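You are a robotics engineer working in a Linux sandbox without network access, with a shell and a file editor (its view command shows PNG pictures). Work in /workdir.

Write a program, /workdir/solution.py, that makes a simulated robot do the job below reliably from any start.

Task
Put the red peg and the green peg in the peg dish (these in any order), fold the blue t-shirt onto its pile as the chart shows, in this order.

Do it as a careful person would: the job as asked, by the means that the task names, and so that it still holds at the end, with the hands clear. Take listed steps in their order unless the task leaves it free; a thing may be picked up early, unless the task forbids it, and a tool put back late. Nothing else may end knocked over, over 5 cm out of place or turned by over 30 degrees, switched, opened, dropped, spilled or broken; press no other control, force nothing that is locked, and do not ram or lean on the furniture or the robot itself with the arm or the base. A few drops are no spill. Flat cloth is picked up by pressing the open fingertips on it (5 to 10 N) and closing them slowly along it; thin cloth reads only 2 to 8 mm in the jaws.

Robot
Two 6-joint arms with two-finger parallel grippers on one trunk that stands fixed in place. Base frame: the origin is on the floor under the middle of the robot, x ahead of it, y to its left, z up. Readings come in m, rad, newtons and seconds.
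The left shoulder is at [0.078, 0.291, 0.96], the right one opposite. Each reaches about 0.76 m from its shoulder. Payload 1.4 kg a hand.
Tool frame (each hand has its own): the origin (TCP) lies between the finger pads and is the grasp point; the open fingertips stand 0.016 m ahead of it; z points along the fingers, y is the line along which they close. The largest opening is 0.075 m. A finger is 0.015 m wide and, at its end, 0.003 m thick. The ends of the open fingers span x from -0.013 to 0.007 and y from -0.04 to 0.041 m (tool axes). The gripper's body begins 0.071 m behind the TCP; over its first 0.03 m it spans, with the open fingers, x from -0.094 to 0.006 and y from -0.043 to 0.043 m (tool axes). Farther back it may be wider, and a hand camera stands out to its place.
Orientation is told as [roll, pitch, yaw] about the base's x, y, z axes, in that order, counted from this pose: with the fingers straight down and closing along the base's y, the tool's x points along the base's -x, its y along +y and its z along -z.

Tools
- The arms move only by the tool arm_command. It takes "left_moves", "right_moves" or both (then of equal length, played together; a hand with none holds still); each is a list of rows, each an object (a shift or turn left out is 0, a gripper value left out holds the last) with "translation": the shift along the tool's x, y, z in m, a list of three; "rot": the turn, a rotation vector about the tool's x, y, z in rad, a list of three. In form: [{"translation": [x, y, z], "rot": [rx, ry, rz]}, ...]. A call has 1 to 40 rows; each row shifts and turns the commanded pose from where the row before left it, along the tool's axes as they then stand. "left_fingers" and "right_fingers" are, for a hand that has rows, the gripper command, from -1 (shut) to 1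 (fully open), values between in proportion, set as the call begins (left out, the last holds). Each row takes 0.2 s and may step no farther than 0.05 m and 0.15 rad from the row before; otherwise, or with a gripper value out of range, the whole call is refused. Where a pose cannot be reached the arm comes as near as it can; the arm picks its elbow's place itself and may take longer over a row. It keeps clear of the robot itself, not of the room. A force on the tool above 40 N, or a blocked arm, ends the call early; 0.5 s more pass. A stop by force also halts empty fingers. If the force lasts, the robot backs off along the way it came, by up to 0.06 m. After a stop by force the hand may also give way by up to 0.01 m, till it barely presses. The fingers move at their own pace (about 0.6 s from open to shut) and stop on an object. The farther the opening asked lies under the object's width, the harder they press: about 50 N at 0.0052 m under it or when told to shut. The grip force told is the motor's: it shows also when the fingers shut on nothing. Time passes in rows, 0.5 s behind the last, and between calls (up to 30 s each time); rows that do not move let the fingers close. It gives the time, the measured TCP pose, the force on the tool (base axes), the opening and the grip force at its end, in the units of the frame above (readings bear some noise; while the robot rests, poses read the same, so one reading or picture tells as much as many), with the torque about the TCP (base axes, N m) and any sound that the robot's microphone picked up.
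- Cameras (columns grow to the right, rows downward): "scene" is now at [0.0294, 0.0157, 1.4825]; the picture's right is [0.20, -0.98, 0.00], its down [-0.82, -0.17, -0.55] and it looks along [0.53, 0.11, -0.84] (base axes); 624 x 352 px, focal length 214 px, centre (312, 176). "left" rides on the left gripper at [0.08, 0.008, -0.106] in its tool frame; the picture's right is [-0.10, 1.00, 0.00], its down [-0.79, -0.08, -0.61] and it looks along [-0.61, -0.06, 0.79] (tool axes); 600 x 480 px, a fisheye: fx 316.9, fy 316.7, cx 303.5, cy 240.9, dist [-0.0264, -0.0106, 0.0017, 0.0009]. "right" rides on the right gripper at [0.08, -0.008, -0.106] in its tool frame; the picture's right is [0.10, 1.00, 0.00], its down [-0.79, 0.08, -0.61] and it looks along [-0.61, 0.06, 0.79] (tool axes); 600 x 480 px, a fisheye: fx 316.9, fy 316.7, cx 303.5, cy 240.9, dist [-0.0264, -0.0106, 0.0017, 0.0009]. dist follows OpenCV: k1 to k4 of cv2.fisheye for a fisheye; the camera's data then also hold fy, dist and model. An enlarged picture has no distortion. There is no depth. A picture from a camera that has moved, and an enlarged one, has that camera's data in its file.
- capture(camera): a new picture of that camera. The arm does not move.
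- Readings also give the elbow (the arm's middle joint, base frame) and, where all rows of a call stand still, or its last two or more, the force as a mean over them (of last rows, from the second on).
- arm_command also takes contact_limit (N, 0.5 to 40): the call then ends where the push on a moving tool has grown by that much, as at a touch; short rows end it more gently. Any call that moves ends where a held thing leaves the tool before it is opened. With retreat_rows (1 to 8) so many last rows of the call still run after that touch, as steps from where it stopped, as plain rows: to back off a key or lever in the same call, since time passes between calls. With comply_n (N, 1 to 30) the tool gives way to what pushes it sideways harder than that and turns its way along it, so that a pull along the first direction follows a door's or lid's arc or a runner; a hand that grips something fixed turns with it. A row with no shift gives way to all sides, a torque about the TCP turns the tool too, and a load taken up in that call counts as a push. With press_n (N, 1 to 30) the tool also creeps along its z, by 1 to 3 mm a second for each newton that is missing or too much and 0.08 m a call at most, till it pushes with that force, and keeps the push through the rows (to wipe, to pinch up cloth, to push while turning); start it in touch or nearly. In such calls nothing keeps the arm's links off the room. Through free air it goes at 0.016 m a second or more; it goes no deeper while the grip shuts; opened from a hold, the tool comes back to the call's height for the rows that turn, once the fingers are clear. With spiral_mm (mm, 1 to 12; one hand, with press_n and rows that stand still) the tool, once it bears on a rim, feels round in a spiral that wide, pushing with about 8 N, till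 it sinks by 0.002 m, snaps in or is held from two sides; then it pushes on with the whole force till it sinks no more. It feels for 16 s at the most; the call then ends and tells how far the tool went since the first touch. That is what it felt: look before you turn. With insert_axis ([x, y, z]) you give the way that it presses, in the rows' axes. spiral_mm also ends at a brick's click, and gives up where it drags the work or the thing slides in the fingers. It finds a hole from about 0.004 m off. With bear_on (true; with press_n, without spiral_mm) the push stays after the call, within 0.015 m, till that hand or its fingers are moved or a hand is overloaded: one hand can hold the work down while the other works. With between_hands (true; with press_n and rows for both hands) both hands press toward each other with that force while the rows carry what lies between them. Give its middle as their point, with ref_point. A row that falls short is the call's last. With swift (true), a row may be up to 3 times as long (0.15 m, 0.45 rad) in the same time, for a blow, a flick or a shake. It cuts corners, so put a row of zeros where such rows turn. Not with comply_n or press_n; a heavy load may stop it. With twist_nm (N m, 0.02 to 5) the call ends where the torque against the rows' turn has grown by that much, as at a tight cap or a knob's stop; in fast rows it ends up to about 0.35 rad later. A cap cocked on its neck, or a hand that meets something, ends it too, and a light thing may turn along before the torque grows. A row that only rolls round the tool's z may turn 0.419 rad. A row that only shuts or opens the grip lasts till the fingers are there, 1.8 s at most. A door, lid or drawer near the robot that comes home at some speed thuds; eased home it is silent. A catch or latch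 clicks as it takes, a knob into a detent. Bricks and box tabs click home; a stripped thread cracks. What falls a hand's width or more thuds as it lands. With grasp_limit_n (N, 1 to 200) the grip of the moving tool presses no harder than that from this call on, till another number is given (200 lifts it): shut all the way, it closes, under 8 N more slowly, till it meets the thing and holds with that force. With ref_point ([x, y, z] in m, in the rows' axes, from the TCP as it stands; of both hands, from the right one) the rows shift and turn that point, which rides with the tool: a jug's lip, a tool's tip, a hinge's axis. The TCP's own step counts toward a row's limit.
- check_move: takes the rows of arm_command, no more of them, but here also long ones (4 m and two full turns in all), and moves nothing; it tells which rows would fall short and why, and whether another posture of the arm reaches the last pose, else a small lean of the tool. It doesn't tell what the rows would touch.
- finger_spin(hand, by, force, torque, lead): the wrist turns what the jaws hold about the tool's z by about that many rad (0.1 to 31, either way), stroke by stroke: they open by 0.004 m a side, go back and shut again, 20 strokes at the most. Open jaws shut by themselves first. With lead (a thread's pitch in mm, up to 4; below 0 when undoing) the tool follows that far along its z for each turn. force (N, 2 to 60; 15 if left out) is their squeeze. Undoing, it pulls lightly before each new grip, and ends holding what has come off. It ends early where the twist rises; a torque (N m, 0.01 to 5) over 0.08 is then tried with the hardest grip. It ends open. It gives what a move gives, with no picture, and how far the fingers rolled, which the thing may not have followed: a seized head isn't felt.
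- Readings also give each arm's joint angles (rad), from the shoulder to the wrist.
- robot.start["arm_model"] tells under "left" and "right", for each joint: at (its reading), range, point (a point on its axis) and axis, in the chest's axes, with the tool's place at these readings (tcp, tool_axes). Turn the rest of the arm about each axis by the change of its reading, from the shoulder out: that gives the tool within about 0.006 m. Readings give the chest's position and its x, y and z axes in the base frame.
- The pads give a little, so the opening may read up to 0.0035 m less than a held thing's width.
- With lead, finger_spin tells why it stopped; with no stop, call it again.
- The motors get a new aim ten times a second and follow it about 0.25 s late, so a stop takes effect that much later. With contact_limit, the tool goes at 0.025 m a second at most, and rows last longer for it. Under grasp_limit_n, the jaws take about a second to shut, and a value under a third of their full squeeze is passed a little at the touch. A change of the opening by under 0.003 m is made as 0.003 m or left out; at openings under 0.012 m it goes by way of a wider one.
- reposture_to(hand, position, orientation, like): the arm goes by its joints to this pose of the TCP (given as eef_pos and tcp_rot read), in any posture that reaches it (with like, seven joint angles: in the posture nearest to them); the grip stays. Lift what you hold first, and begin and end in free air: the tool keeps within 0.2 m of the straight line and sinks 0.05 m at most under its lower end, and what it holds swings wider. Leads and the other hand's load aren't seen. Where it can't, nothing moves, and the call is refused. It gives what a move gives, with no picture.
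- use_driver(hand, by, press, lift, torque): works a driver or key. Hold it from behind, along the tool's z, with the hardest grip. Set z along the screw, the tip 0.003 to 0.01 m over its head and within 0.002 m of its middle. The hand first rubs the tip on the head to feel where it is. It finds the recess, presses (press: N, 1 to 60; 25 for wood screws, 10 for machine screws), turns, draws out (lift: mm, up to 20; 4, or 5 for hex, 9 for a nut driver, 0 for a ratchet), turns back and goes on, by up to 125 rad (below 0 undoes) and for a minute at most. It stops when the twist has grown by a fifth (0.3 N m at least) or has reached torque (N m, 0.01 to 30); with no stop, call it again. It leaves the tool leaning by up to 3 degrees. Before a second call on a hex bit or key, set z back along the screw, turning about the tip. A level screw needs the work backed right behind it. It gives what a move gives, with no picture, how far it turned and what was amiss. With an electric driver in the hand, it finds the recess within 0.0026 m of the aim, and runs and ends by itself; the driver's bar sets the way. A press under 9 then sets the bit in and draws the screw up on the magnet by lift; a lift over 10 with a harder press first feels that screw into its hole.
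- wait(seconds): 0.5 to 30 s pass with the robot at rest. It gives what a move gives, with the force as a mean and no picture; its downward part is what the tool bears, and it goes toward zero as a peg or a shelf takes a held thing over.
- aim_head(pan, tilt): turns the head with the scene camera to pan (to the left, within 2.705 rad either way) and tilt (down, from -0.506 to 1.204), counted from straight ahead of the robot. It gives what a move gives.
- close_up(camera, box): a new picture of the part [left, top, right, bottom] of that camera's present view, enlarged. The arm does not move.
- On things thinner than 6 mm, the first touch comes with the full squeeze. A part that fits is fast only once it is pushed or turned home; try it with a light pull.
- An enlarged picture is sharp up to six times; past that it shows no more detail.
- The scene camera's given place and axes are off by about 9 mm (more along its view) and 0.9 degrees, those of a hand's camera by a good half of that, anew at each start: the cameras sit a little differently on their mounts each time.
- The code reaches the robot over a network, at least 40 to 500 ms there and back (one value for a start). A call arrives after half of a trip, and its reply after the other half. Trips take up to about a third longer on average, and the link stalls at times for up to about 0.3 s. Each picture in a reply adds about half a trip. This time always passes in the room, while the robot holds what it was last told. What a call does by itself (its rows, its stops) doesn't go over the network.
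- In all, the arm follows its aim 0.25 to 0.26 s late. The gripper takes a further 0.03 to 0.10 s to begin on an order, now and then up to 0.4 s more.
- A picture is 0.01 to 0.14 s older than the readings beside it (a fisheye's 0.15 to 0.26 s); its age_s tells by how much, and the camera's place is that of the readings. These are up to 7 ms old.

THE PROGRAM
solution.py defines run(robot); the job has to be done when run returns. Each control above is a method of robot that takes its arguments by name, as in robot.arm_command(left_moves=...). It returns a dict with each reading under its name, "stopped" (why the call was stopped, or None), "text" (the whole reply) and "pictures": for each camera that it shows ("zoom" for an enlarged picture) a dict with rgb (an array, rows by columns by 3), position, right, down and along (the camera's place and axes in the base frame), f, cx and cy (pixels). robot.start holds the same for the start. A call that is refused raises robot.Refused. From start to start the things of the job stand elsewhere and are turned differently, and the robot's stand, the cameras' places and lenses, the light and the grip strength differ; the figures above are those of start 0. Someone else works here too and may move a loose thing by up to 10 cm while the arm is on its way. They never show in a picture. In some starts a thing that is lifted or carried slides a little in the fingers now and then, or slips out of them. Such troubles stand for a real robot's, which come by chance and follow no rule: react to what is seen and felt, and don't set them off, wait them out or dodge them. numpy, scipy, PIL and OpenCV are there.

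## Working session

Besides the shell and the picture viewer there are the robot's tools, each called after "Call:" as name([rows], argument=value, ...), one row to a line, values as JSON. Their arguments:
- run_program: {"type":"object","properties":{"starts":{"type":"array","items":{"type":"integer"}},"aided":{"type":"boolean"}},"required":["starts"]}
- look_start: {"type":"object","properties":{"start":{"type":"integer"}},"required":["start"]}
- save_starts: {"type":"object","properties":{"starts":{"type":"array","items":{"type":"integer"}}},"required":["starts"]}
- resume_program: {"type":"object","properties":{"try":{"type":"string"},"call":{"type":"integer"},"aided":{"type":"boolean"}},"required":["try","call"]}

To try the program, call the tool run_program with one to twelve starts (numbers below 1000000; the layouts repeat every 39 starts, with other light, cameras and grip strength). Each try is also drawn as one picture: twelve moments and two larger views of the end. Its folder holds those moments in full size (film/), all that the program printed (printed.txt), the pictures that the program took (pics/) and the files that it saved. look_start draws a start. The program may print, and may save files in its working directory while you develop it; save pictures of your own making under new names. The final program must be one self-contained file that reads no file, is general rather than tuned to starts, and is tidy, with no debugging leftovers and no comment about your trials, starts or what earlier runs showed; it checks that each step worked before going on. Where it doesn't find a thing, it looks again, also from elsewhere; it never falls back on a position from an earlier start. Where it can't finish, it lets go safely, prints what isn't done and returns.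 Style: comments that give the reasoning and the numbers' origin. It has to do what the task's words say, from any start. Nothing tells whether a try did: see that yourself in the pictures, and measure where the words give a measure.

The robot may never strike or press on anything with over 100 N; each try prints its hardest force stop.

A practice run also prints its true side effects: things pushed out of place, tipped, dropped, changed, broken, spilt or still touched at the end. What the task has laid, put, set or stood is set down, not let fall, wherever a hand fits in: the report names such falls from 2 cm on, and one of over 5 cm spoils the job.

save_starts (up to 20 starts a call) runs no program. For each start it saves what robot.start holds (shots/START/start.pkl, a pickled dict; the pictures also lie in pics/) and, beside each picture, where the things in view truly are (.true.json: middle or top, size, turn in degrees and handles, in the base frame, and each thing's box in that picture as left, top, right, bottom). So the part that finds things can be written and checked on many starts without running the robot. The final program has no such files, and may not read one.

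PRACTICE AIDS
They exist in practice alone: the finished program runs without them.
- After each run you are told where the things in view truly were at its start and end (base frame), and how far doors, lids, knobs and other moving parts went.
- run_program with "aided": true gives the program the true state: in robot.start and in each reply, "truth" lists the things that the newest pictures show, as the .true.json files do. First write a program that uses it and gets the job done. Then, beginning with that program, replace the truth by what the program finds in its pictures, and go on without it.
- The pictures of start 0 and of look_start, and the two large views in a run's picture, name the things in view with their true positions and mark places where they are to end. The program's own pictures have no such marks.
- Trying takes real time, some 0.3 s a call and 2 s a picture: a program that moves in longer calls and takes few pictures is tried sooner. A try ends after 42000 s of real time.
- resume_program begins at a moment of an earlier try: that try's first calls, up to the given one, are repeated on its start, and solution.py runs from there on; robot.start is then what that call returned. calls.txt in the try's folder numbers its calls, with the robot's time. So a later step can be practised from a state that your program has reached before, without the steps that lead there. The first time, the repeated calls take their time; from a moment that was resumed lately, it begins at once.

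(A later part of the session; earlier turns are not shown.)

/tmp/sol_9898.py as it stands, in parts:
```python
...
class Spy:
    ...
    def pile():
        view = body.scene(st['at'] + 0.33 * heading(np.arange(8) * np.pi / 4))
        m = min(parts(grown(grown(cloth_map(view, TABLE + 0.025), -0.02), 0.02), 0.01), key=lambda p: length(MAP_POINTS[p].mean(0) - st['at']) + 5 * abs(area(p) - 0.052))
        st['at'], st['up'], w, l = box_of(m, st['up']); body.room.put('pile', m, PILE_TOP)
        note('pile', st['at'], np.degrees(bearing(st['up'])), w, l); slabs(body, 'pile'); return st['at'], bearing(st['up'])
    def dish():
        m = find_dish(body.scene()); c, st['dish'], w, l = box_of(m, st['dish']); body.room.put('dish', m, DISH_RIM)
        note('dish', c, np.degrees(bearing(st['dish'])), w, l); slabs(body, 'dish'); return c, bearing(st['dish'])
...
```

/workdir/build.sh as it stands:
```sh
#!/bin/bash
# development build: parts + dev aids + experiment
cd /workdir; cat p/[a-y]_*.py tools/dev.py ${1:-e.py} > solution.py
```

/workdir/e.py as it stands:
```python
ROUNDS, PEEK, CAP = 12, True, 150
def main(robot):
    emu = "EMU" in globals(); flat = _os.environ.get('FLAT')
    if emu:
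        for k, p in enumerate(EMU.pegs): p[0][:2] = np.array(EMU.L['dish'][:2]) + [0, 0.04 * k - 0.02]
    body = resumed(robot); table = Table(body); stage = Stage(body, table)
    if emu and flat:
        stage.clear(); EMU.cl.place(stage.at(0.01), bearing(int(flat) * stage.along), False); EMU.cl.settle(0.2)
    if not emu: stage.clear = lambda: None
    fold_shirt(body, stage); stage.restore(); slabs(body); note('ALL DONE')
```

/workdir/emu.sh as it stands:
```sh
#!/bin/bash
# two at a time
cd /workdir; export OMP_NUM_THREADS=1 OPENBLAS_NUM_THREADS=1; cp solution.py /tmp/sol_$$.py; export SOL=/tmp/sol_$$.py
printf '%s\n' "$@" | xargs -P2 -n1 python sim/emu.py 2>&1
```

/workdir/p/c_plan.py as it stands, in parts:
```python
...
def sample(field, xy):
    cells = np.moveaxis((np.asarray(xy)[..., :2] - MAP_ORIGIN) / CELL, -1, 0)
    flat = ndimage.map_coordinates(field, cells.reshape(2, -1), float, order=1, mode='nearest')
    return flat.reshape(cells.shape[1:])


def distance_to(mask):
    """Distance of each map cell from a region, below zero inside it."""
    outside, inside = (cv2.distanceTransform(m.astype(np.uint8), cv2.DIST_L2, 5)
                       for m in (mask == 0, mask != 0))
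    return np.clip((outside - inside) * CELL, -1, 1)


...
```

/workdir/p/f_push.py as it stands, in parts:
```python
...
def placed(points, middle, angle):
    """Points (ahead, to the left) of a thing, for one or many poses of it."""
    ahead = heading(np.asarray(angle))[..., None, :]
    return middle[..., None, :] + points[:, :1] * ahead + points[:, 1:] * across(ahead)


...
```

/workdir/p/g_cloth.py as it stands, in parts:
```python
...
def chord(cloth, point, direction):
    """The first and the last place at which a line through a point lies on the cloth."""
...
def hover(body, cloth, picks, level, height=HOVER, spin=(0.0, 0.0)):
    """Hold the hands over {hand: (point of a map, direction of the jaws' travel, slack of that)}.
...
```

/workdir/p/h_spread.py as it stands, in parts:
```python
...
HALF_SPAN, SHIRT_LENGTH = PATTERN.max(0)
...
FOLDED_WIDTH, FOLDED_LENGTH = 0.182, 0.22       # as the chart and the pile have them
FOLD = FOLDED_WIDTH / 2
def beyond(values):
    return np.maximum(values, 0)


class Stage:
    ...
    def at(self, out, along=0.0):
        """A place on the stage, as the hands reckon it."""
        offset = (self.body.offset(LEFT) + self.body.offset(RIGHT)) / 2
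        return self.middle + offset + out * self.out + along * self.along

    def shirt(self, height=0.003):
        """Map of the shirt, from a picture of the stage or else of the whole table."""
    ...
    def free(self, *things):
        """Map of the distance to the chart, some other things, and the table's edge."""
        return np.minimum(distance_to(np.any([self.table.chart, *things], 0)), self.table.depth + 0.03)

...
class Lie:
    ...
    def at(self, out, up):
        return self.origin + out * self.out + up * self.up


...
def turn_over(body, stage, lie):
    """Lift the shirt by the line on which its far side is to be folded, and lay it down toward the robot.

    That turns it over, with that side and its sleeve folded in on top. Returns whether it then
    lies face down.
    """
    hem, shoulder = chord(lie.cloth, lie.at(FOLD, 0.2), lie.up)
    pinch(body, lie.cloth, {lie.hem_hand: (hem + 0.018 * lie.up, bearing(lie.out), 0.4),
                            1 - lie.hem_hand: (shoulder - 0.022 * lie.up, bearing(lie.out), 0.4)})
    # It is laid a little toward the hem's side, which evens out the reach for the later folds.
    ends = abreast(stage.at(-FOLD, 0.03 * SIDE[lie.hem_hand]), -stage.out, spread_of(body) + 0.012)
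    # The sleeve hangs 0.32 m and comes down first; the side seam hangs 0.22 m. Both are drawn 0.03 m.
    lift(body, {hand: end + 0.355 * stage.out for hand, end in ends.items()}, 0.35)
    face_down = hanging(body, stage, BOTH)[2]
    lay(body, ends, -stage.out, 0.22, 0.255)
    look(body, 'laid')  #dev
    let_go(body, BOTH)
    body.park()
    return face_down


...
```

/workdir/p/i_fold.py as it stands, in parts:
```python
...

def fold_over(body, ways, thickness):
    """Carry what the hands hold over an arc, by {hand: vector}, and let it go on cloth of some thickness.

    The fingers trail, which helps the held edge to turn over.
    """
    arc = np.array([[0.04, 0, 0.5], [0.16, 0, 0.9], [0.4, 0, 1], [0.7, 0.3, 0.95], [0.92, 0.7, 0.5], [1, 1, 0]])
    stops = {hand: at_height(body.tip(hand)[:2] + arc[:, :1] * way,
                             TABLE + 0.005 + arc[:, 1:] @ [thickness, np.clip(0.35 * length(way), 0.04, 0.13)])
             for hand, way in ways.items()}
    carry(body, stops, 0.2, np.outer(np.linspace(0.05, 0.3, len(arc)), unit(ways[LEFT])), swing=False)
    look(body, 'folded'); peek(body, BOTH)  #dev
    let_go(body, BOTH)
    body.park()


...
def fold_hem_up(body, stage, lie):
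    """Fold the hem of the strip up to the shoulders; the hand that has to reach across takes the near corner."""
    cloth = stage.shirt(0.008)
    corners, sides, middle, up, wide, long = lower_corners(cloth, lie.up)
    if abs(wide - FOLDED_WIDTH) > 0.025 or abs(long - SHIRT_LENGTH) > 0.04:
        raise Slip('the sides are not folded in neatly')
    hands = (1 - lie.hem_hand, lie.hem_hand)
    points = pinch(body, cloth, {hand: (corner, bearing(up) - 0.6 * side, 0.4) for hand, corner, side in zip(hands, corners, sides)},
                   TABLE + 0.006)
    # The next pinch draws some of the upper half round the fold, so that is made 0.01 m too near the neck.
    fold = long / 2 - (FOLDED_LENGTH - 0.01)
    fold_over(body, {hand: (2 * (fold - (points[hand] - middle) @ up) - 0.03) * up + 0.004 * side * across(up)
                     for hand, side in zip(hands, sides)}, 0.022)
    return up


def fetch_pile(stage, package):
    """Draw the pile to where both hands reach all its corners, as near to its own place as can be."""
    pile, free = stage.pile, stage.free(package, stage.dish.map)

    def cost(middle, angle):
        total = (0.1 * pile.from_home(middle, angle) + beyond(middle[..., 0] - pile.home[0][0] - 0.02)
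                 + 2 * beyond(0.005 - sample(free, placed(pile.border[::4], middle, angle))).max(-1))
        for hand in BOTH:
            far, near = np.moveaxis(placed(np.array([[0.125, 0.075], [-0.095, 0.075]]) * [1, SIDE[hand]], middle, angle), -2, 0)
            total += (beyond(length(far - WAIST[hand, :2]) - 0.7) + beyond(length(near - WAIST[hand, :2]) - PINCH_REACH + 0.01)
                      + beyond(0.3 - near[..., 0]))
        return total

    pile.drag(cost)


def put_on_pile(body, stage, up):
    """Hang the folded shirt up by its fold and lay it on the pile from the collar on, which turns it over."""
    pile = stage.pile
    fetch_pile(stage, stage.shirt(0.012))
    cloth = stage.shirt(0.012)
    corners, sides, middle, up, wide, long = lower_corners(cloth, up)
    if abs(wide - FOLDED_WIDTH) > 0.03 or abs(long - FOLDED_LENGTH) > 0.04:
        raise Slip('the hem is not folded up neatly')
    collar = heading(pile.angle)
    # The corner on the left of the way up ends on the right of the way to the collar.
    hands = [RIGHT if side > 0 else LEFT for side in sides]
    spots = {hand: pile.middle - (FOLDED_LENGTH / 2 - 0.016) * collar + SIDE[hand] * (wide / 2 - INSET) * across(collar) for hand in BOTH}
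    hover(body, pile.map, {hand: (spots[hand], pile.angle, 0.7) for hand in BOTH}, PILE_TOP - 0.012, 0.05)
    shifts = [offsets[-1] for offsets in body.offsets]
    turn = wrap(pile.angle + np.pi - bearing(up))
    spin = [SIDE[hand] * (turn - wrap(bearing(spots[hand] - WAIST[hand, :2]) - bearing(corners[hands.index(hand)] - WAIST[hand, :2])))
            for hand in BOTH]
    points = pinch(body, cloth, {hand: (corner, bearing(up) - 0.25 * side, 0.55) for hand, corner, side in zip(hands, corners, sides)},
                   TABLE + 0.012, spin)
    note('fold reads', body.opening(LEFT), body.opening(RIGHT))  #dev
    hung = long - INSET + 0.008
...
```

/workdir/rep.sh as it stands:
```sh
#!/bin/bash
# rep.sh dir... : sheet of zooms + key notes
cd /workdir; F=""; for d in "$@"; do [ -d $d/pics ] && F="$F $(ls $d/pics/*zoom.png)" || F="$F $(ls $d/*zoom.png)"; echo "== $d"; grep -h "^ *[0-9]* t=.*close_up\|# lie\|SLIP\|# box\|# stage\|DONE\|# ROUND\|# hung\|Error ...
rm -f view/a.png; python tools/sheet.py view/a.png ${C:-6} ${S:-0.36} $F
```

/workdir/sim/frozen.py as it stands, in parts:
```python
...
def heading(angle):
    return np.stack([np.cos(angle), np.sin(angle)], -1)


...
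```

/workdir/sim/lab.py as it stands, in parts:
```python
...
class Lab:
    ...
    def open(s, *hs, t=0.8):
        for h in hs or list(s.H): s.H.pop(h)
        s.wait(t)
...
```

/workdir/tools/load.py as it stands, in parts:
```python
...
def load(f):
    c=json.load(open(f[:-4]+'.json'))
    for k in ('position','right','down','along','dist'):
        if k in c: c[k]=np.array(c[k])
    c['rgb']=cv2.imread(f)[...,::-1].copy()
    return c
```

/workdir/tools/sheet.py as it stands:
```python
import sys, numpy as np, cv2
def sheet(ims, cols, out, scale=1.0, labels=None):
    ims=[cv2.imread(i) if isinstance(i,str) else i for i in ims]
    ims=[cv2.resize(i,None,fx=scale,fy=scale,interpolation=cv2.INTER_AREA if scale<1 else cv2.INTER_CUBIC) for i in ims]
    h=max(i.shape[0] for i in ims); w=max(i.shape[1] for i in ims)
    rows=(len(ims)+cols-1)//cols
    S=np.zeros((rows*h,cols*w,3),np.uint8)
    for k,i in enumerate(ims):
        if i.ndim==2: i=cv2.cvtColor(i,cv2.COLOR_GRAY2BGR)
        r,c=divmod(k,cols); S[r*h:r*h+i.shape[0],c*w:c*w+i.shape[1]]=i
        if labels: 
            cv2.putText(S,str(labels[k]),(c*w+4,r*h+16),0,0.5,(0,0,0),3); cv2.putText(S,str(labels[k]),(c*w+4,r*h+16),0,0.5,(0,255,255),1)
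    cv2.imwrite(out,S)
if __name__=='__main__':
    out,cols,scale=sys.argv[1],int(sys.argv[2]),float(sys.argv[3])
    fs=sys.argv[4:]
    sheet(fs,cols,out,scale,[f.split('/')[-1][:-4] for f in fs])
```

View /workdir/view/a.png

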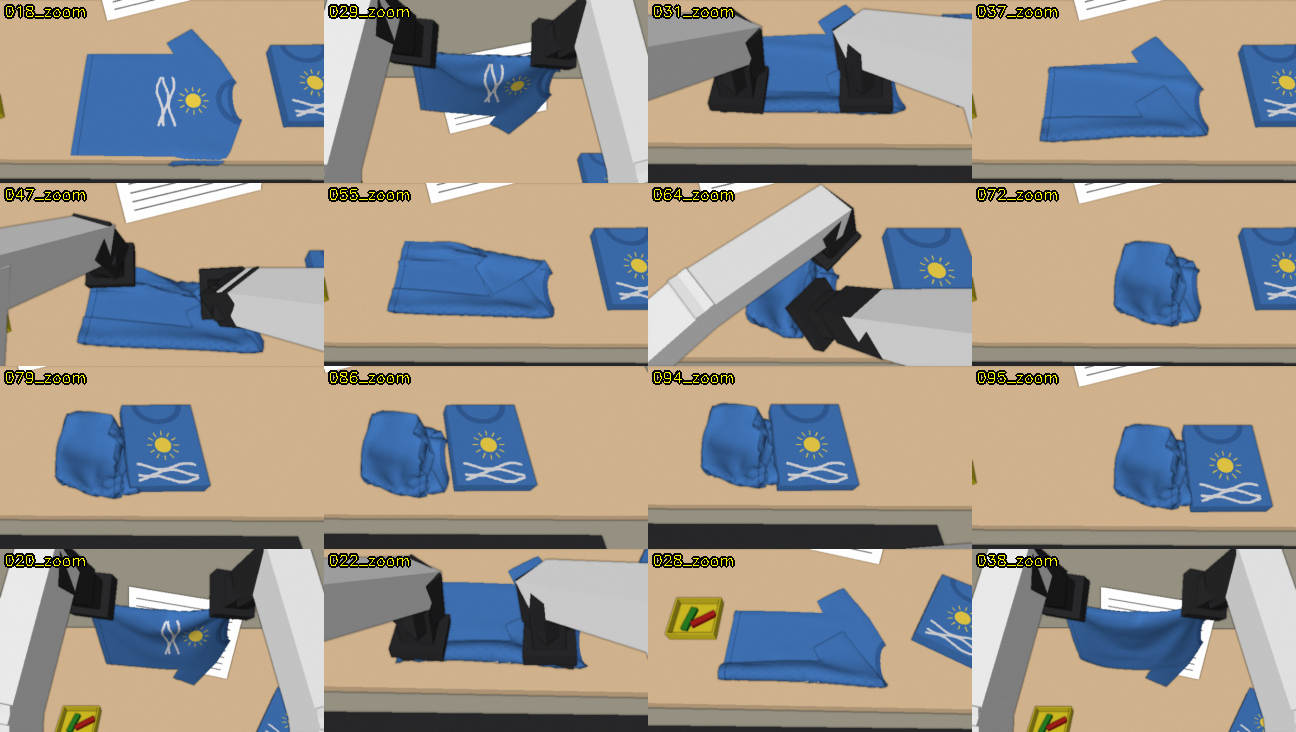

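```bash
cd /workdir && python - <<'E'
s=open('p/h_spread.py').read()
s=s.replace("""    hem, shoulder = chord(lie.cloth, lie.at(FOLD, 0.2), lie.up)
""","""    hem, shoulder = chord(lie.cloth, lie.at(FOLD + 0.012, 0.2), lie.up)        # the ridge takes some cloth
""")
open('p/h_spread.py','w').write(s)
s=open('p/i_fold.py').read()
s=s.replace("2 * beyond(0.005 - sample(free, placed(pile.border[::4], middle, angle))).max(-1))","3 * beyond(0.03 - sample(free, placed(pile.border[::4], middle, angle))).max(-1))")
s=s.replace("pile, free = stage.pile, stage.free(package, stage.dish.map)","pile, free = stage.pile, np.minimum(distance_to(package | stage.dish.map | stage.table.chart), stage.table.depth + 0.05)")
s=s.replace("""    fetch_pile(stage, stage.shirt(0.012))
    cloth = stage.shirt(0.012)
""","""    cloth = stage.shirt(0.012)
""")
s=s.replace("""    collar = heading(pile.angle)
""","""    fetch_pile(stage, cloth)
    collar, cloth = heading(pile.angle), cloth | pile.map
""")
s=s.replace("hover(body, pile.map, {","hover(body, cloth, {")
open('p/i_fold.py','w').write(s)
E
./build.sh && time FLAT=-1 TB=300 EMU="dict(kc=30,Lb=.009,yld=4)" ./emu.sh 19 13 && W=1500 ./rep.sh /tmp/emu/19 /tmp/emu/13
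```

```text
19 t=268 awake 186 calls 226 real 229 [(42.3, 'arms meet'), (115.5, 'pinch missed'), (117.8, 'arms meet'), (167.1, 'pinch missed'), (173.7, 'arms meet'), (217.9, 'pinch missed')] pegs [20, 20] age.restore(); slabs(body); note('ALL DONE')
    ~~~~~~~~~~^^^^^^^^^^^^^
  File "solution.py", line 1575, in fold_shirt
    lie = spread_out(body, stage)
  File "solution.py", line 1453, in spread_out
    raise Trouble('the shirt could not be spread out')
Trouble: the shirt could not be spread out


13 t=350 awake 255 calls 303 real 274 [(93.4, 'arms meet'), (206.5, 'pinch missed'), (209.0, 'arms meet'), (282.7, 'pinch missed'), (289.4, 'arms meet')] pegs [20, 20] age.restore(); slabs(body); note('ALL DONE')
    ~~~~~~~~~~^^^^^^^^^^^^^
  File "solution.py", line 1575, in fold_shirt
    lie = spread_out(body, stage)
  File "solution.py", line 1453, in spread_out
    raise Trouble('the shirt could not be spread out')
Trouble: the shirt could not be spread out


== /tmp/emu/19
  6|  7|  8|stage [0.38 0.  ] -0.0 cost 0.0243|  9|lie: misfit 0.0037 area 0.1317 flat True hem 0 turn -0.0 straight 0.256 folds [0.147 0.151] neat False|hung 0.366 median 0.258 low quarter 0.254 sun 49 spread 0.3515| 19| 21| 27|lie: misfit 0.0038 area 0.1013 flat True hem 0 turn -3.008 straight 0.408 folds [0.078 0.077] neat True| 36| 44|box [0.38 0.02] -101.6024 size 0.204 0.4145 fill 0.9308 widths [0.234 0.197 0.185 0.173 0.162]| 54| 62|box [ 0.369 -0.099] -121.6559 size 0.2185 0.1993 fill 0.9124 widths [0.191 0.197 0.225 0.228 0.166]|SLIP the hem is not folded up neatly| 68|lie: misfit 0.0142 area 0.0407 flat False hem 0 turn 29.0776 straight 0.108 folds [-0.088  0.044] neat False|ROUND [np.int64(0)] area 0.0407|hung 0.23 median 0.226 low quarter 0.17 sun 82 spread 0.0| 76| 78|ROUND [np.int64(1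)] area 0.0323|hung 0.182 median 0.122 low quarter 0.042 sun 0 spread 0.3175| 90| 97|ROUND [np.int64(0)] area 0.0362|SLIP the cloth is not in the fingers|109|lie: misfit 0.0149 area 0.0403 flat False hem 0 turn 16.0428 straight 0.066 folds [0.027 0.049] neat False|ROUND [np.int64(1)] area 0.0403|hung 0.406 median 0.386 low quarter 0.378 sun 0 spread 0.0|117|119|ROUND [np.int64(0)] area 0.037|hung 0.15 median 0.094 low quarter 0.0 sun 0 spread 0.3757|131|138|ROUND [np.int64(1)] area 0.0238|SLIP the cloth is not in the fingers|150|lie: misfit 0.0148 area 0.0378 flat False hem 0 turn -21.0562 straight 0.064 folds [ 0.061 -0.073] neat False|ROUND [np.int64(1)] area 0.0378|hung 0.402 med

== /tmp/emu/13
  6|  7|  8|stage [0.38 0.  ] -0.0 cost 0.0243|drag goal [ 0.41  -0.382] 1.6683 cost 0.1945 -> 0.04| 16|drag goal [ 0.406 -0.378] 0.9521 cost 0.0481 -> 0.0396| 17|lie: misfit 0.0037 area 0.1331 flat True hem 0 turn -0.0 straight 0.282 folds [0.149 0.159] neat False|hung 0.354 median 0.242 low quarter 0.226 sun 46 spread 0.3501| 28| 30| 36|lie: misfit 0.0039 area 0.0978 flat True hem 0 turn 2.0054 straight 0.416 folds [0.068 0.073] neat False|hung 0.358 median 0.242 low quarter 0.222 sun 0 spread 0.3519| 47| 49| 55|lie: misfit 0.0058 area 0.1005 flat True hem 0 turn 4.0107 straight 0.398 folds [0.062 0.097] neat False|hung 0.362 median 0.242 low quarter 0.226 sun 44 spread 0.3482| 66| 68| 74|lie: misfit 0.0049 area 0.1048 flat True hem 0 turn 3.008 straight 0.406 folds [0.078 0.095] neat True| 84| 92|box [0.386 0.037] -95.0134 size 0.1898 0.4185 fill 0.9711 widths [0.214 0.175 0.174 0.18  0.184]|102|110|box [ 0.375 -0.076] -99.0241 size 0.2143 0.2009 fill 0.9841 widths [0.215 0.211 0.214 0.222 0.192]|SLIP the hem is not folded up neatly|116|lie: misfit 0.0143 area 0.0434 flat False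 hem 1 turn 22.0589 straight 0.058 folds [ 0.071 -0.015] neat False|ROUND [np.int64(0)] area 0.0434|hung 0.282 median 0.258 low quarter 0.234 sun 0 spread 0.0|125|127|ROUND [np.int64(1)] area 0.0396|hung 0.214 median 0.144 low quarter 0.062 sun 0 spread 0.3361|138|145|ROUND [np.int64(0)] area 0.0395|hung 0.326 median 0.124 low quarter 0.0 sun 0 spread 0.1372|156|163|ROUND [np.int64(1)] area 0.0258|hu

real	4m34.577s
user	8m15.017s
sys	0m1.589s
```

```bash
cd /workdir && python - <<'E'
s=open('p/i_fold.py').read()
s=s.replace("abs(wide - FOLDED_WIDTH) > 0.025 or abs(long - SHIRT_LENGTH) > 0.04","abs(wide - FOLDED_WIDTH) > TOLERANCE or abs(long - SHIRT_LENGTH) > 2 * TOLERANCE")
s=s.replace("abs(wide - FOLDED_WIDTH) > 0.03 or abs(long - FOLDED_LENGTH) > 0.04","abs(wide - FOLDED_WIDTH) > TOLERANCE or abs(long - FOLDED_LENGTH) > 1.5 * TOLERANCE")
s=s.replace("\n\n\ndef fold_over","\nTOLERANCE = 0.025       # by the task, for the size and for the edges on the pile\n\n\ndef fold_over",1)
open('p/i_fold.py','w').write(s)
s=open('e.py').read()
s=s.replace("    if emu and flat:\n","    if emu and flat:\n        globals().update(TOLERANCE=0.06, ROUNDS=5)\n")
open('e.py','w').write(s)
E
grep -n "arms meet" -B6 sim/emu.py | head -30
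./build.sh && time FLAT=-1 TB=300 EMU="dict(kc=30,Lb=.009,yld=4)" ./emu.sh 19 13 && W=2500 ./rep.sh /tmp/emu/19 /tmp/emu/13
```

```text
61-        s.pushed(p, R)
62-        for h in BOTH:
63-            t = p[h] + 0.016 * R[h, :, 2]
64-            if s.F[h, 2] > 2.5 and s.floor(t) > 0.75 and not s.hold[h] and s.w[h] > 0.06:
65-                t0 = old[0][h] + 0.016 * old[1][h, :, 2]; a = Rot.from_matrix(R[h] @ old[1][h].T).as_rotvec()[2]; b = s.L['pile']
66-                b[0], b[1] = t[:2] + Rz(a)[:2, :2] @ (np.array(b[:2]) - t0[:2]); b[2] += a; s.setboxes()
67:        if G2['arm_gaps'](B[0], B[1]).min() < -0.004: s.say('arms meet')
19 t=176 awake 93 calls 149 real 106 [(42.3, 'arms meet'), (138.4, 'pinch missed')] pegs [20, 20] age.restore(); slabs(body); note('ALL DONE')
    ~~~~~~~~~~^^^^^^^^^^^^^
  File "solution.py", line 1576, in fold_shirt
    lie = spread_out(body, stage)
  File "solution.py", line 1453, in spread_out
    raise Trouble('the shirt could not be spread out')
Trouble: the shirt could not be spread out


13 t=244 awake 126 calls 217 real 125 [(93.4, 'arms meet'), (233.5, 'pinch missed'), (239.9, 'arms meet')] pegs [20, 20] age.restore(); slabs(body); note('ALL DONE')
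    ~~~~~~~~~~^^^^^^^^^^^^^
  File "solution.py", line 1576, in fold_shirt
    lie = spread_out(body, stage)
  File "solution.py", line 1453, in spread_out
    raise Trouble('the shirt could not be spread out')
Trouble: the shirt could not be spread out


== /tmp/emu/19
  6|  7|  8|stage [0.38 0.  ] -0.0 cost 0.0243|  9|lie: misfit 0.0037 area 0.1317 flat True hem 0 turn -0.0 straight 0.256 folds [0.147 0.151] neat False|hung 0.366 median 0.258 low quarter 0.254 sun 49 spread 0.3515| 19| 21| 27|lie: misfit 0.0038 area 0.1013 flat True hem 0 turn -3.008 straight 0.408 folds [0.078 0.077] neat True| 36| 44|box [0.38 0.02] -101.6024 size 0.204 0.4145 fill 0.9308 widths [0.234 0.197 0.185 0.173 0.162]| 54| 62|box [ 0.369 -0.099] -121.6559 size 0.2185 0.1993 fill 0.9124 widths [0.191 0.197 0.225 0.228 0.166]|drag goal [ 0.392 -0.344] -7.6305 cost 0.3064 -> 0.1284| 68|drag goal [ 0.414 -0.346] 14.5716 cost 0.2097 -> 0.1146| 74|drag goal [ 0.406 -0.349] 10.2744 cost 0.166 -> 0.1154| 80|SLIP the cloth is out of reach| 86|lie: misfit 0.0142 area 0.0407 flat False hem 0 turn 29.0776 straight 0.106 folds [-0.088  0.044] neat False|ROUND [np.int64(0)] area 0.0407|hung 0.23 median 0.226 low quarter 0.17 sun 83 spread 0.0| 94| 96|ROUND [np.int64(1)] area 0.0323|hung 0.178 median 0.134 low quarter 0.042 sun 0 spread 0.319|107|114|ROUND [np.int64(0)] area 0.0362|SLIP the cloth is not in the fingers|126|lie: misfit 0.0154 area 0.0381 flat False hem 0 turn -25.0669 straight 0.104 folds [ 0.048 -0.074] neat False|ROUND [np.int64(1)] area 0.0381|hung 0.278 median 0.258 low quarter 0.21 sun 0 spread 0.0|134|136|ROUND [np.int64(0)] area 0.0438|SLIP the cloth is not in the fingers|    raise Trouble('the shirt could not be spread out')|Trouble: the shirt could not be spread out|

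== /tmp/emu/13
  6|  7|  8|stage [0.38 0.  ] -0.0 cost 0.0243|drag goal [ 0.41  -0.382] 1.6683 cost 0.1945 -> 0.04| 16|drag goal [ 0.406 -0.378] 0.9521 cost 0.0481 -> 0.0396| 17|lie: misfit 0.0037 area 0.1331 flat True hem 0 turn -0.0 straight 0.282 folds [0.149 0.159] neat False|hung 0.354 median 0.242 low quarter 0.226 sun 46 spread 0.3501| 28| 30| 36|lie: misfit 0.0039 area 0.0978 flat True hem 0 turn 2.0054 straight 0.416 folds [0.068 0.073] neat False|hung 0.358 median 0.242 low quarter 0.222 sun 0 spread 0.3519| 47| 49| 55|lie: misfit 0.0058 area 0.1005 flat True hem 0 turn 4.0107 straight 0.398 folds [0.062 0.097] neat False|hung 0.362 median 0.242 low quarter 0.226 sun 44 spread 0.3482| 66| 68| 74|lie: misfit 0.0049 area 0.1048 flat True hem 0 turn 3.008 straight 0.406 folds [0.078 0.095] neat True| 84| 92|box [0.386 0.037] -95.0134 size 0.1898 0.4185 fill 0.9711 widths [0.214 0.175 0.174 0.18  0.184]|102|110|box [ 0.375 -0.076] -99.0241 size 0.2143 0.2009 fill 0.9841 widths [0.215 0.211 0.214 0.222 0.192]|drag goal [ 0.396 -0.308] 0.9521 cost 0.311 -> 0.0468|116|drag goal [ 0.404 -0.303] 0.9521 cost 0.1023 -> 0.0464|123|drag goal [ 0.401 -0.3  ] 0.2359 cost 0.0958 -> 0.0477|129|SLIP the cloth is out of reach|drag goal [ 0.413 -0.373] 0.9521 cost 0.1132 -> 0.0405|141|drag goal [ 0.409 -0.377] 0.9521 cost 0.0433 -> 0.0393|142|lie: misfit 0.0143 area 0.0434 flat False hem 1 turn 22.0589 straight 0.058 folds [ 0.071 -0.015] neat False|ROUND [np.int64(0)] area 0.0434|hung 0.35 median 0.318 low quarter 0.29 sun 217 spread 0.0|151|153|ROUND [np.int64(1)] area 0.0401|hung 0.158 median 0.094 low quarter 0.0 sun 0 spread 0.2865|163|170|ROUND [np.int64(0)] area 0.0391|hung 0.186 median 0.015 low quarter 0.0 sun 0 spread 0.1652|179|186|ROUND [np.int64(1)] area 0.0064|hung 0.174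 median 0.122 low quarter 0.0 sun 0 spread 0.2695|196|203|ROUND [np.int64(0)] area 0.0365|SLIP the cloth is not in the fingers|    raise Trouble('the shirt could not be spread out')|Trouble: the shirt could not be spread out|

real	2m5.608s
user	3m47.651s
sys	0m1.175s
```

```bash
cd /workdir && grep -n "# box" -A48 /tmp/emu/19/log.txt | grep -v "lag mm\|mount" | head -60 | cut -c1-200; grep -n "lean=\|spin" p/*.py
```

```text
131:   # box [0.38 0.02] -101.6024 size 0.204 0.4145 fill 0.9308 widths [0.234 0.197 0.185 0.173 0.162]
132-   # transit fault 0.0002
133- 45 t=42.8 cpu 0.1 real 0 arm_command right_moves=12 right_fingers=0.07 left_moves=12 left_fingers=0.07 swift=True
134-      l p=[0.52  0.202 0.833] F=[2.0, -0.3, 0.4] w=0.04
135-      r p=[0.327 0.21  0.827] F=[0.3, -1.5, -1.3] w=0.04
137- 46 t=None cpu 0.0 real 0 capture camera=right
139-   # shift [0.016 0.008] misfit 0.029
140-   # hover 1 [0.32  0.217] closing 129.1453 tilt 0.45
141- 47 t=None cpu 0.1 real 0 capture camera=left
143-   # shift [ 0.    -0.016] misfit 0.0693
144-   # hover 0 [0.52  0.199] closing 47.2942 tilt 0.225
145-   # press fault 0.0049
146- 48 t=46.1 cpu 0.1 real 0 arm_command right_moves=10 left_moves=10
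147-      l p=[0.518 0.187 0.763] F=[-1.5, -0.4, 6.6] w=0.04
148-      r p=[0.328 0.215 0.759] F=[-1.4, 0.2, 7.8] w=0.04
150- 49 t=47.4 cpu 0.0 real 1 arm_command right_moves=3 right_fingers=-1.0 left_moves=3 left_fingers=-1.0
151-      l p=[0.518 0.187 0.763] F=[1.0, -0.9, 5.3] w=0.0032
152-      r p=[0.328 0.215 0.759] F=[3.9, -1.4, 7.5] w=0.0064
154- 50 t=None cpu 0.0 real 0 capture camera=right
155- 51 t=None cpu 0.0 real 0 capture camera=left
156-   # lead fault 0.0564
157- 52 t=56.7 cpu 0.3 real 9 arm_command left_moves=40 right_moves=40
158-      l p=[ 0.423 -0.173  0.814] F=[-0.1, -1.3, 0.5] w=0.0032
159-      r p=[ 0.276 -0.077  0.752] F=[0.0, -1.2, 3.0] w=0.0064
161- 53 t=60.8 cpu 0.0 real 5 arm_command left_moves=17 right_moves=17
162-      l p=[ 0.416 -0.188  0.789] F=[0.7, 1.2, 1.5] w=0.0032
163-      r p=[ 0.286 -0.074  0.76 ] F=[-0.3, -0.4, -0.3] w=0.0064
165- 54 t=None cpu 0.0 real 0 close_up camera=scene box=[240, 137, 460, 261]
166-   # TRUE folded {'own_corners': [[0.258, -0.072, 0.751], [0.426, -0.195, 0.809], [0.384, -0.099, 0.776], [0.439, -0.115, 0.749]], 'neck': [0.353, -0.208, 0.75], 'lies_open': None, 'top_z': np.flo
167- 55 t=None cpu 0.0 real 0 capture camera=left
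168- 56 t=None cpu 0.0 real 0 capture camera=right
169- 57 t=63.0 cpu 0.0 real 1 arm_command left_moves=3 left_fingers=0.07 right_moves=3 right_fingers=0.07
170-      l p=[ 0.416 -0.188  0.789] F=[-0.2, -2.0, 0.1] w=0.04
171-      r p=[ 0.286 -0.074  0.76 ] F=[1.0, 0.0, -2.0] w=0.04
173-   # lead fault 0.0118
174- 58 t=64.1 cpu 0.0 real 1 arm_command left_moves=2 right_moves=2
175-      l p=[ 0.403 -0.188  0.837] F=[-2.4, -0.3, -2.3] w=0.04
176-      r p=[ 0.291 -0.072  0.8  ] F=[1.6, -2.3, -0.5] w=0.04
178- 59 t=None cpu 0.0 real 0 capture camera=left
179- 60 t=None cpu 0.0 real 0 capture camera=right
--
187:   # box [ 0.369 -0.099] -121.6559 size 0.2185 0.1993 fill 0.9124 widths [0.191 0.197 0.225 0.228 0.166]
188-   # drag goal [ 0.392 -0.344] -7.6305 cost 0.3064 -> 0.1284
189-   # drag hand 1 cost 0.0031
190-   # transit fault -0.0
191- 63 t=71.4 cpu 0.2 real 0 arm_command right_moves=5 right_fingers=1.0 swift=True
192-      r p=[ 0.449 -0.404  0.847] F=[-1.0, -1.8, 4.8] w=0.075
194-   # press fault 0.0002
195- 64 t=73.1 cpu 0.0 real 0 arm_command right_moves=5
196-      r p=[ 0.455 -0.404  0.798] F=[-1.2, -0.5, 5.5] w=0.075
198- 65 t=75.0 cpu 0.0 real 0 arm_command right_moves=6
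199-      r p=[ 0.387 -0.326  0.799] F=[-0.8, -1.6, 5.6] w=0.075
201-   # drag short [ 0.017 -0.018 -0.001]
202-   # lead fault 0.0005
203- 66 t=76.1 cpu 0.0 real 0 arm_command right_moves=2
204-      r p=[ 0.386 -0.326  0.847] F=[1.6, 0.7, 2.0] w=0.075
206-   # transit fault -0.0
207- 67 t=77.8 cpu 0.0 real 0 arm_command right_moves=5 swift=True
208-      r p=[ 0.163 -0.473  1.04 ] F=[-0.4, 2.8, -1.6] w=0.075
210- 68 t=None cpu 0.0 real 0 close_up camera=scene box=[328, 147, 482, 293]
p/c_plan.py:138:def grips(room, hand, point, closing, slack, max_tilt, spin=0.0, lean=0.0):
p/c_plan.py:142:    spin is how far the last joint will have to turn afterwards, and lean lowers the
p/c_plan.py:153:    roll = np.maximum(np.abs(q[0, :, 5]), np.abs(q[0, :, 5] + spin))
p/g_cloth.py:44:def hover(body, cloth, picks, level, height=HOVER, spin=(0.0, 0.0)):
p/g_cloth.py:53:                              closing, slack, PINCH_TILT, spin[hand])
p/g_cloth.py:68:def pinch(body, cloth, picks, level=TABLE + 0.003, spin=(0.0, 0.0)):
p/g_cloth.py:70:    body.press(hover(body, cloth, picks, level, spin=spin), PINCH_FORCE)
p/i_fold.py:94:    spin = [SIDE[hand] * (turn - wrap(bearing(spots[hand] - WAIST[hand, :2]) - bearing(corners[hands.index(hand)] - WAIST[hand, :2])))
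p/i_fold.py:97:                   TABLE + 0.012, spin)
```

```bash
cd /workdir && cat tools/prog.py tools/load.py && sed -n 1,60p sim/emu.py | cut -c1-220 && python -c "
import pickle;L=pickle.load(open('sim/layouts.pkl','rb'));print(type(L),L[0])"
```

```text
import glob,sys,json,numpy as np,cv2
sys.path.insert(0,'/workdir/tools')
from load import load
from sheet import sheet
np.set_printoptions(precision=3,suppress=True,linewidth=200)
def source(upto='z'): return ''.join(open(f).read() for f in sorted(glob.glob('/workdir/p/[a-z]_*.py')) if f.split('/')[-1][0]<=upto)
def use(g,upto='z'): exec(compile(source(upto),'prog','exec'),g)
def things(n): return sum((json.load(open(f'/workdir/shots/{n%39}/pics/000_{c}.true.json'))['things'] for c in ('scene','left','right')),[])
def clear():
    out={}
    for d in sorted(glob.glob('/workdir/runs/005*')+glob.glob('/workdir/runs/009*')):
        out[int(d.split('start')[1])]=sorted(glob.glob(d+'/pics/*_scene.png'))[1]
    return out
def show(m): 
    m=m if m.ndim==3 else np.repeat(m[...,None].astype(np.uint8)*255,3,2)
    return np.ascontiguousarray(m[::-1,::-1,::-1])
import json, glob, numpy as np, cv2, sys
sys.path.insert(0,'/workdir/src')
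def load(f):
    c=json.load(open(f[:-4]+'.json'))
    for k in ('position','right','down','along','dist'):
        if k in c: c[k]=np.array(c[k])
    c['rgb']=cv2.imread(f)[...,::-1].copy()
    return c
# local stand-in for the robot: soft arms, pegs, cloth, simple pictures
import numpy as np, cv2, json, os, sys, pickle, time
sys.path[:0] = ['/workdir/sim', '/workdir/tools']
from draw import *
import cloth, prog
from scipy.spatial.transform import Rotation as Rot
G = {}; exec(open('/workdir/sim/frozen.py').read(), G); forward, inverse, HANDS, DOWN, BOTH, STIFF = (G[k] for k in ('forward', 'inverse', 'HANDS', 'DOWN', 'BOTH', 'STIFFNESS'))
QLO = np.array([-2.583, -1.536, 0.035, -1.536, 0.035, -2.059]); QHI = np.array([3.019, 2.059, 3.054, 1.536, 3.107, 2.059])
def Rz(a): return Rot.from_euler('z', a).as_matrix()
LAYOUTS = pickle.load(open('/workdir/sim/layouts.pkl', 'rb')) if os.path.exists('/workdir/sim/layouts.pkl') else {}
class Emu:
    class Refused(Exception): pass
    def __init__(s, n, out=None, shirt='heap', live=True, **cp):
        s.L = L = pickle.loads(pickle.dumps(LAYOUTS[n % 39])); s.rg = rg = np.random.default_rng(n); s.out = out; s.n = 0; s.t = 0.0; s.live = live; s.awake = 0.0; s.wake = 0; s.notes = []
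        s.st0 = pickle.load(open(f'/workdir/shots/{n % 39}/start.pkl', 'rb'))
        s.cmd = [(np.array(s.st0[h + '_eef_pos']), Rot.from_euler('xyz', s.st0[h + '_tcp_rot']).as_matrix() @ DOWN) for h in HANDS]
        s.qc = np.array([inverse(h, *s.cmd[h]) for h in BOTH]); s.q = s.qc.copy(); s.qf = s.qc.copy(); s.ql = s.qc.copy()
        s.off = rg.normal(size=(2, 6)) * [0.005, 0.006, 0.008, 0.025, 0.025, 0.03]; s.sag = rg.normal(size=(2, 6, 6)) * 0.003
        s.lo = -np.array([5, 11, 18, 5, 9, 7]) * 1e-3 * rg.uniform(0.6, 1.3, (2, 6)); s.hi = np.array([4, 17, 7, 14, 6, 7]) * 1e-3 * rg.uniform(0.6, 1.3, (2, 6))
        s.w = np.full(2, 0.075); s.wc = s.w.copy(); s.F = np.zeros((2, 3)); s.pull = np.zeros((2, 3)); s.hold = [None, None]; s.pan, s.tilt = s.st0['head pan, tilt']
        s.cerr = {c: (rg.normal(size=3) * (0.0055 if c == 'scene' else 0.003), Rot.from_rotvec(rg.normal(size=3) * (0.009 if c == 'scene' else 0.005)).as_matrix()) for c in ('scene', 'left', 'right')}
        s.pegs = [[np.r_[p[:2], 0.748], Rz(p[2])] for p in L['pegs']]
        s.lasttip = np.zeros((2, 2, 2)); s.cl = Cloth(**cp); s.setboxes(); c = L['heap']
        if isinstance(shirt, str):
            X = np.load('/workdir/sim/heap.npy'); s.cl.x[:, :3] = X @ Rz(c[2]).T + [c[0], c[1], 0]
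        elif isinstance(shirt, tuple): s.cl.place(np.array(shirt[:2]), shirt[2], *shirt[3:]); s.cl.settle(0.2)
        s.start = s.reply(); s.start['pictures'] = {c: s.picture(c) for c in ('scene', 'left', 'right')}; s.start['truth'] = s.truth()
    def setboxes(s):
        L = s.L; a, d = L['front']; u = np.array([np.cos(a), np.sin(a), 0]); s.table = (u * (d + 0.39) + [0, 0, 0.72], (0.78, 1.7, 0.04), a)
        s.pile = (np.r_[L['pile'][:2], 0.761], (0.189, 0.229, 0.042), L['pile'][2]); c = L['chart']; s.chart = (np.r_[np.array(c[:2]) + 0.05 * np.array([np.cos(c[2]), np.sin(c[2])]), 0.87], (0.02, 0.42, 0.26), c[2])
        s.cl.boxes([s.table, s.pile, (np.r_[L['dish'][:2], 0.755], (0.13, 0.12, 0.03), L['dish'][2]), s.chart, ((-0.1, 0, 0.885), (0.514, 0.82, 0.02), 0)])
    def true(s, q=None):
        q = s.q if q is None else q; return forward(BOTH, q + s.off + np.einsum('hij,hj->hi', s.sag, q - [0, .6, 1.6, .7, 1.57, 0]))
    def truth(s):
        X = s.cl.x[:, :3].astype(float)
        return [dict(name='blue t-shirt', centre=X.mean(0).round(3).tolist(), top_z=round(X[:, 2].max(), 3), own_corners=[X[KEY[k]].round(3).tolist() for k in ('H1', 'H2', 'S2', 'S1')], neck=((X[KEY['N1']] + X[KEY['N2']]
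    def reply(s, stopped=None):
        p, R, _ = forward(BOTH, s.q); r = dict(t=round(s.t, 1), stopped=stopped, text=stopped or '', pictures={}); s.n += 1
        for h, k in enumerate(HANDS):
            r[k + '_eef_pos'] = p[h].round(4).tolist(); r[k + '_tcp_rot'] = Rot.from_matrix(R[h] @ DOWN.T).as_euler('xyz').round(3).tolist()
            r[k + '_contact_force'] = (s.F[h] + s.rg.normal(size=3) * 1.5).round(1).tolist(); r[k + '_gripper_width'] = round(float(s.w[h]), 4)
        return r
    def inside(s, box, p, m=0.0): return np.all(abs(Rz(box[2]).T @ (p - box[0]))[:2] < np.array(box[1][:2]) / 2 + m)
    def floor(s, p): return 0.782 if s.inside(s.pile, p, -0.012) else 0.74 if s.inside(s.table, p) else 0.0
    def say(s, m):
        if not s.notes or s.notes[-1][1] != m: s.notes.append((round(s.t, 1), m))
    def tick(s):
        dt = 0.05; s.t += dt; old = s.true(); s.ql += (s.qc - s.ql) * 0.3; s.qf = np.clip(s.qf, s.ql - s.hi, s.ql - s.lo); q = s.qf.copy(); s.F[:] = 0
        for h in BOTH:
            z = forward(h, q[h] + 1e-4 * np.vstack([np.zeros(6), np.eye(6)]))[0]; q[h] += ((z[1:] - z[0]) / 1e-4) @ s.pull[h] / STIFF * 0.5
        s.pull *= 0.8
        p, R, B = s.true(q); tip = p + 0.016 * R[..., 2]
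        for h in BOTH:
            pen = s.floor(tip[h]) + 0.001 + 0.007 * abs(R[h, 2, 0]) - tip[h, 2]
            if pen > 0:
                z = forward(h, q[h] + 1e-4 * np.vstack([np.zeros(6), np.eye(6)]))[0][:, 2]; J = (z[1:] - z[0]) / 1e-4; f = pen / (J @ (J / STIFF)); q[h] += f * J / STIFF; s.F[h, 2] = f
            if B[h, 2:, 2].min() - 0.018 < 0.738: s.say('body on the table')
            for b in B[h, :3]:
                if s.inside(s.chart, b, 0.01) and b[2] < 1.0: s.say('hit the chart')
        s.q = q; p, R, B = s.true(); w0 = s.w.copy(); A = []
<class 'dict'> {'front': (np.float64(0.008726646259980002), np.float64(0.37599999999999223)), 'dish': [0.528, 0.279, np.float64(-1.0821041362364843)], 'pile': [0.603, -0.374, np.float64(-1.53588974175501)], 'heap': [0.592, -0.115, np.float64(1.3870517960557738)], 'pegs': [[np.float64(0.5308413505554199), np.float64(0.1389034390449524), np.float64(-3.073269620864719)], [np.float64(0.4222080409526825), np.float64(-0.2521439790725708), np.float64(1.8015421164995566)]], 'chart': [np.float32(0.85099995), np.float32(-0.162), np.float32(0.3563331)]}
```

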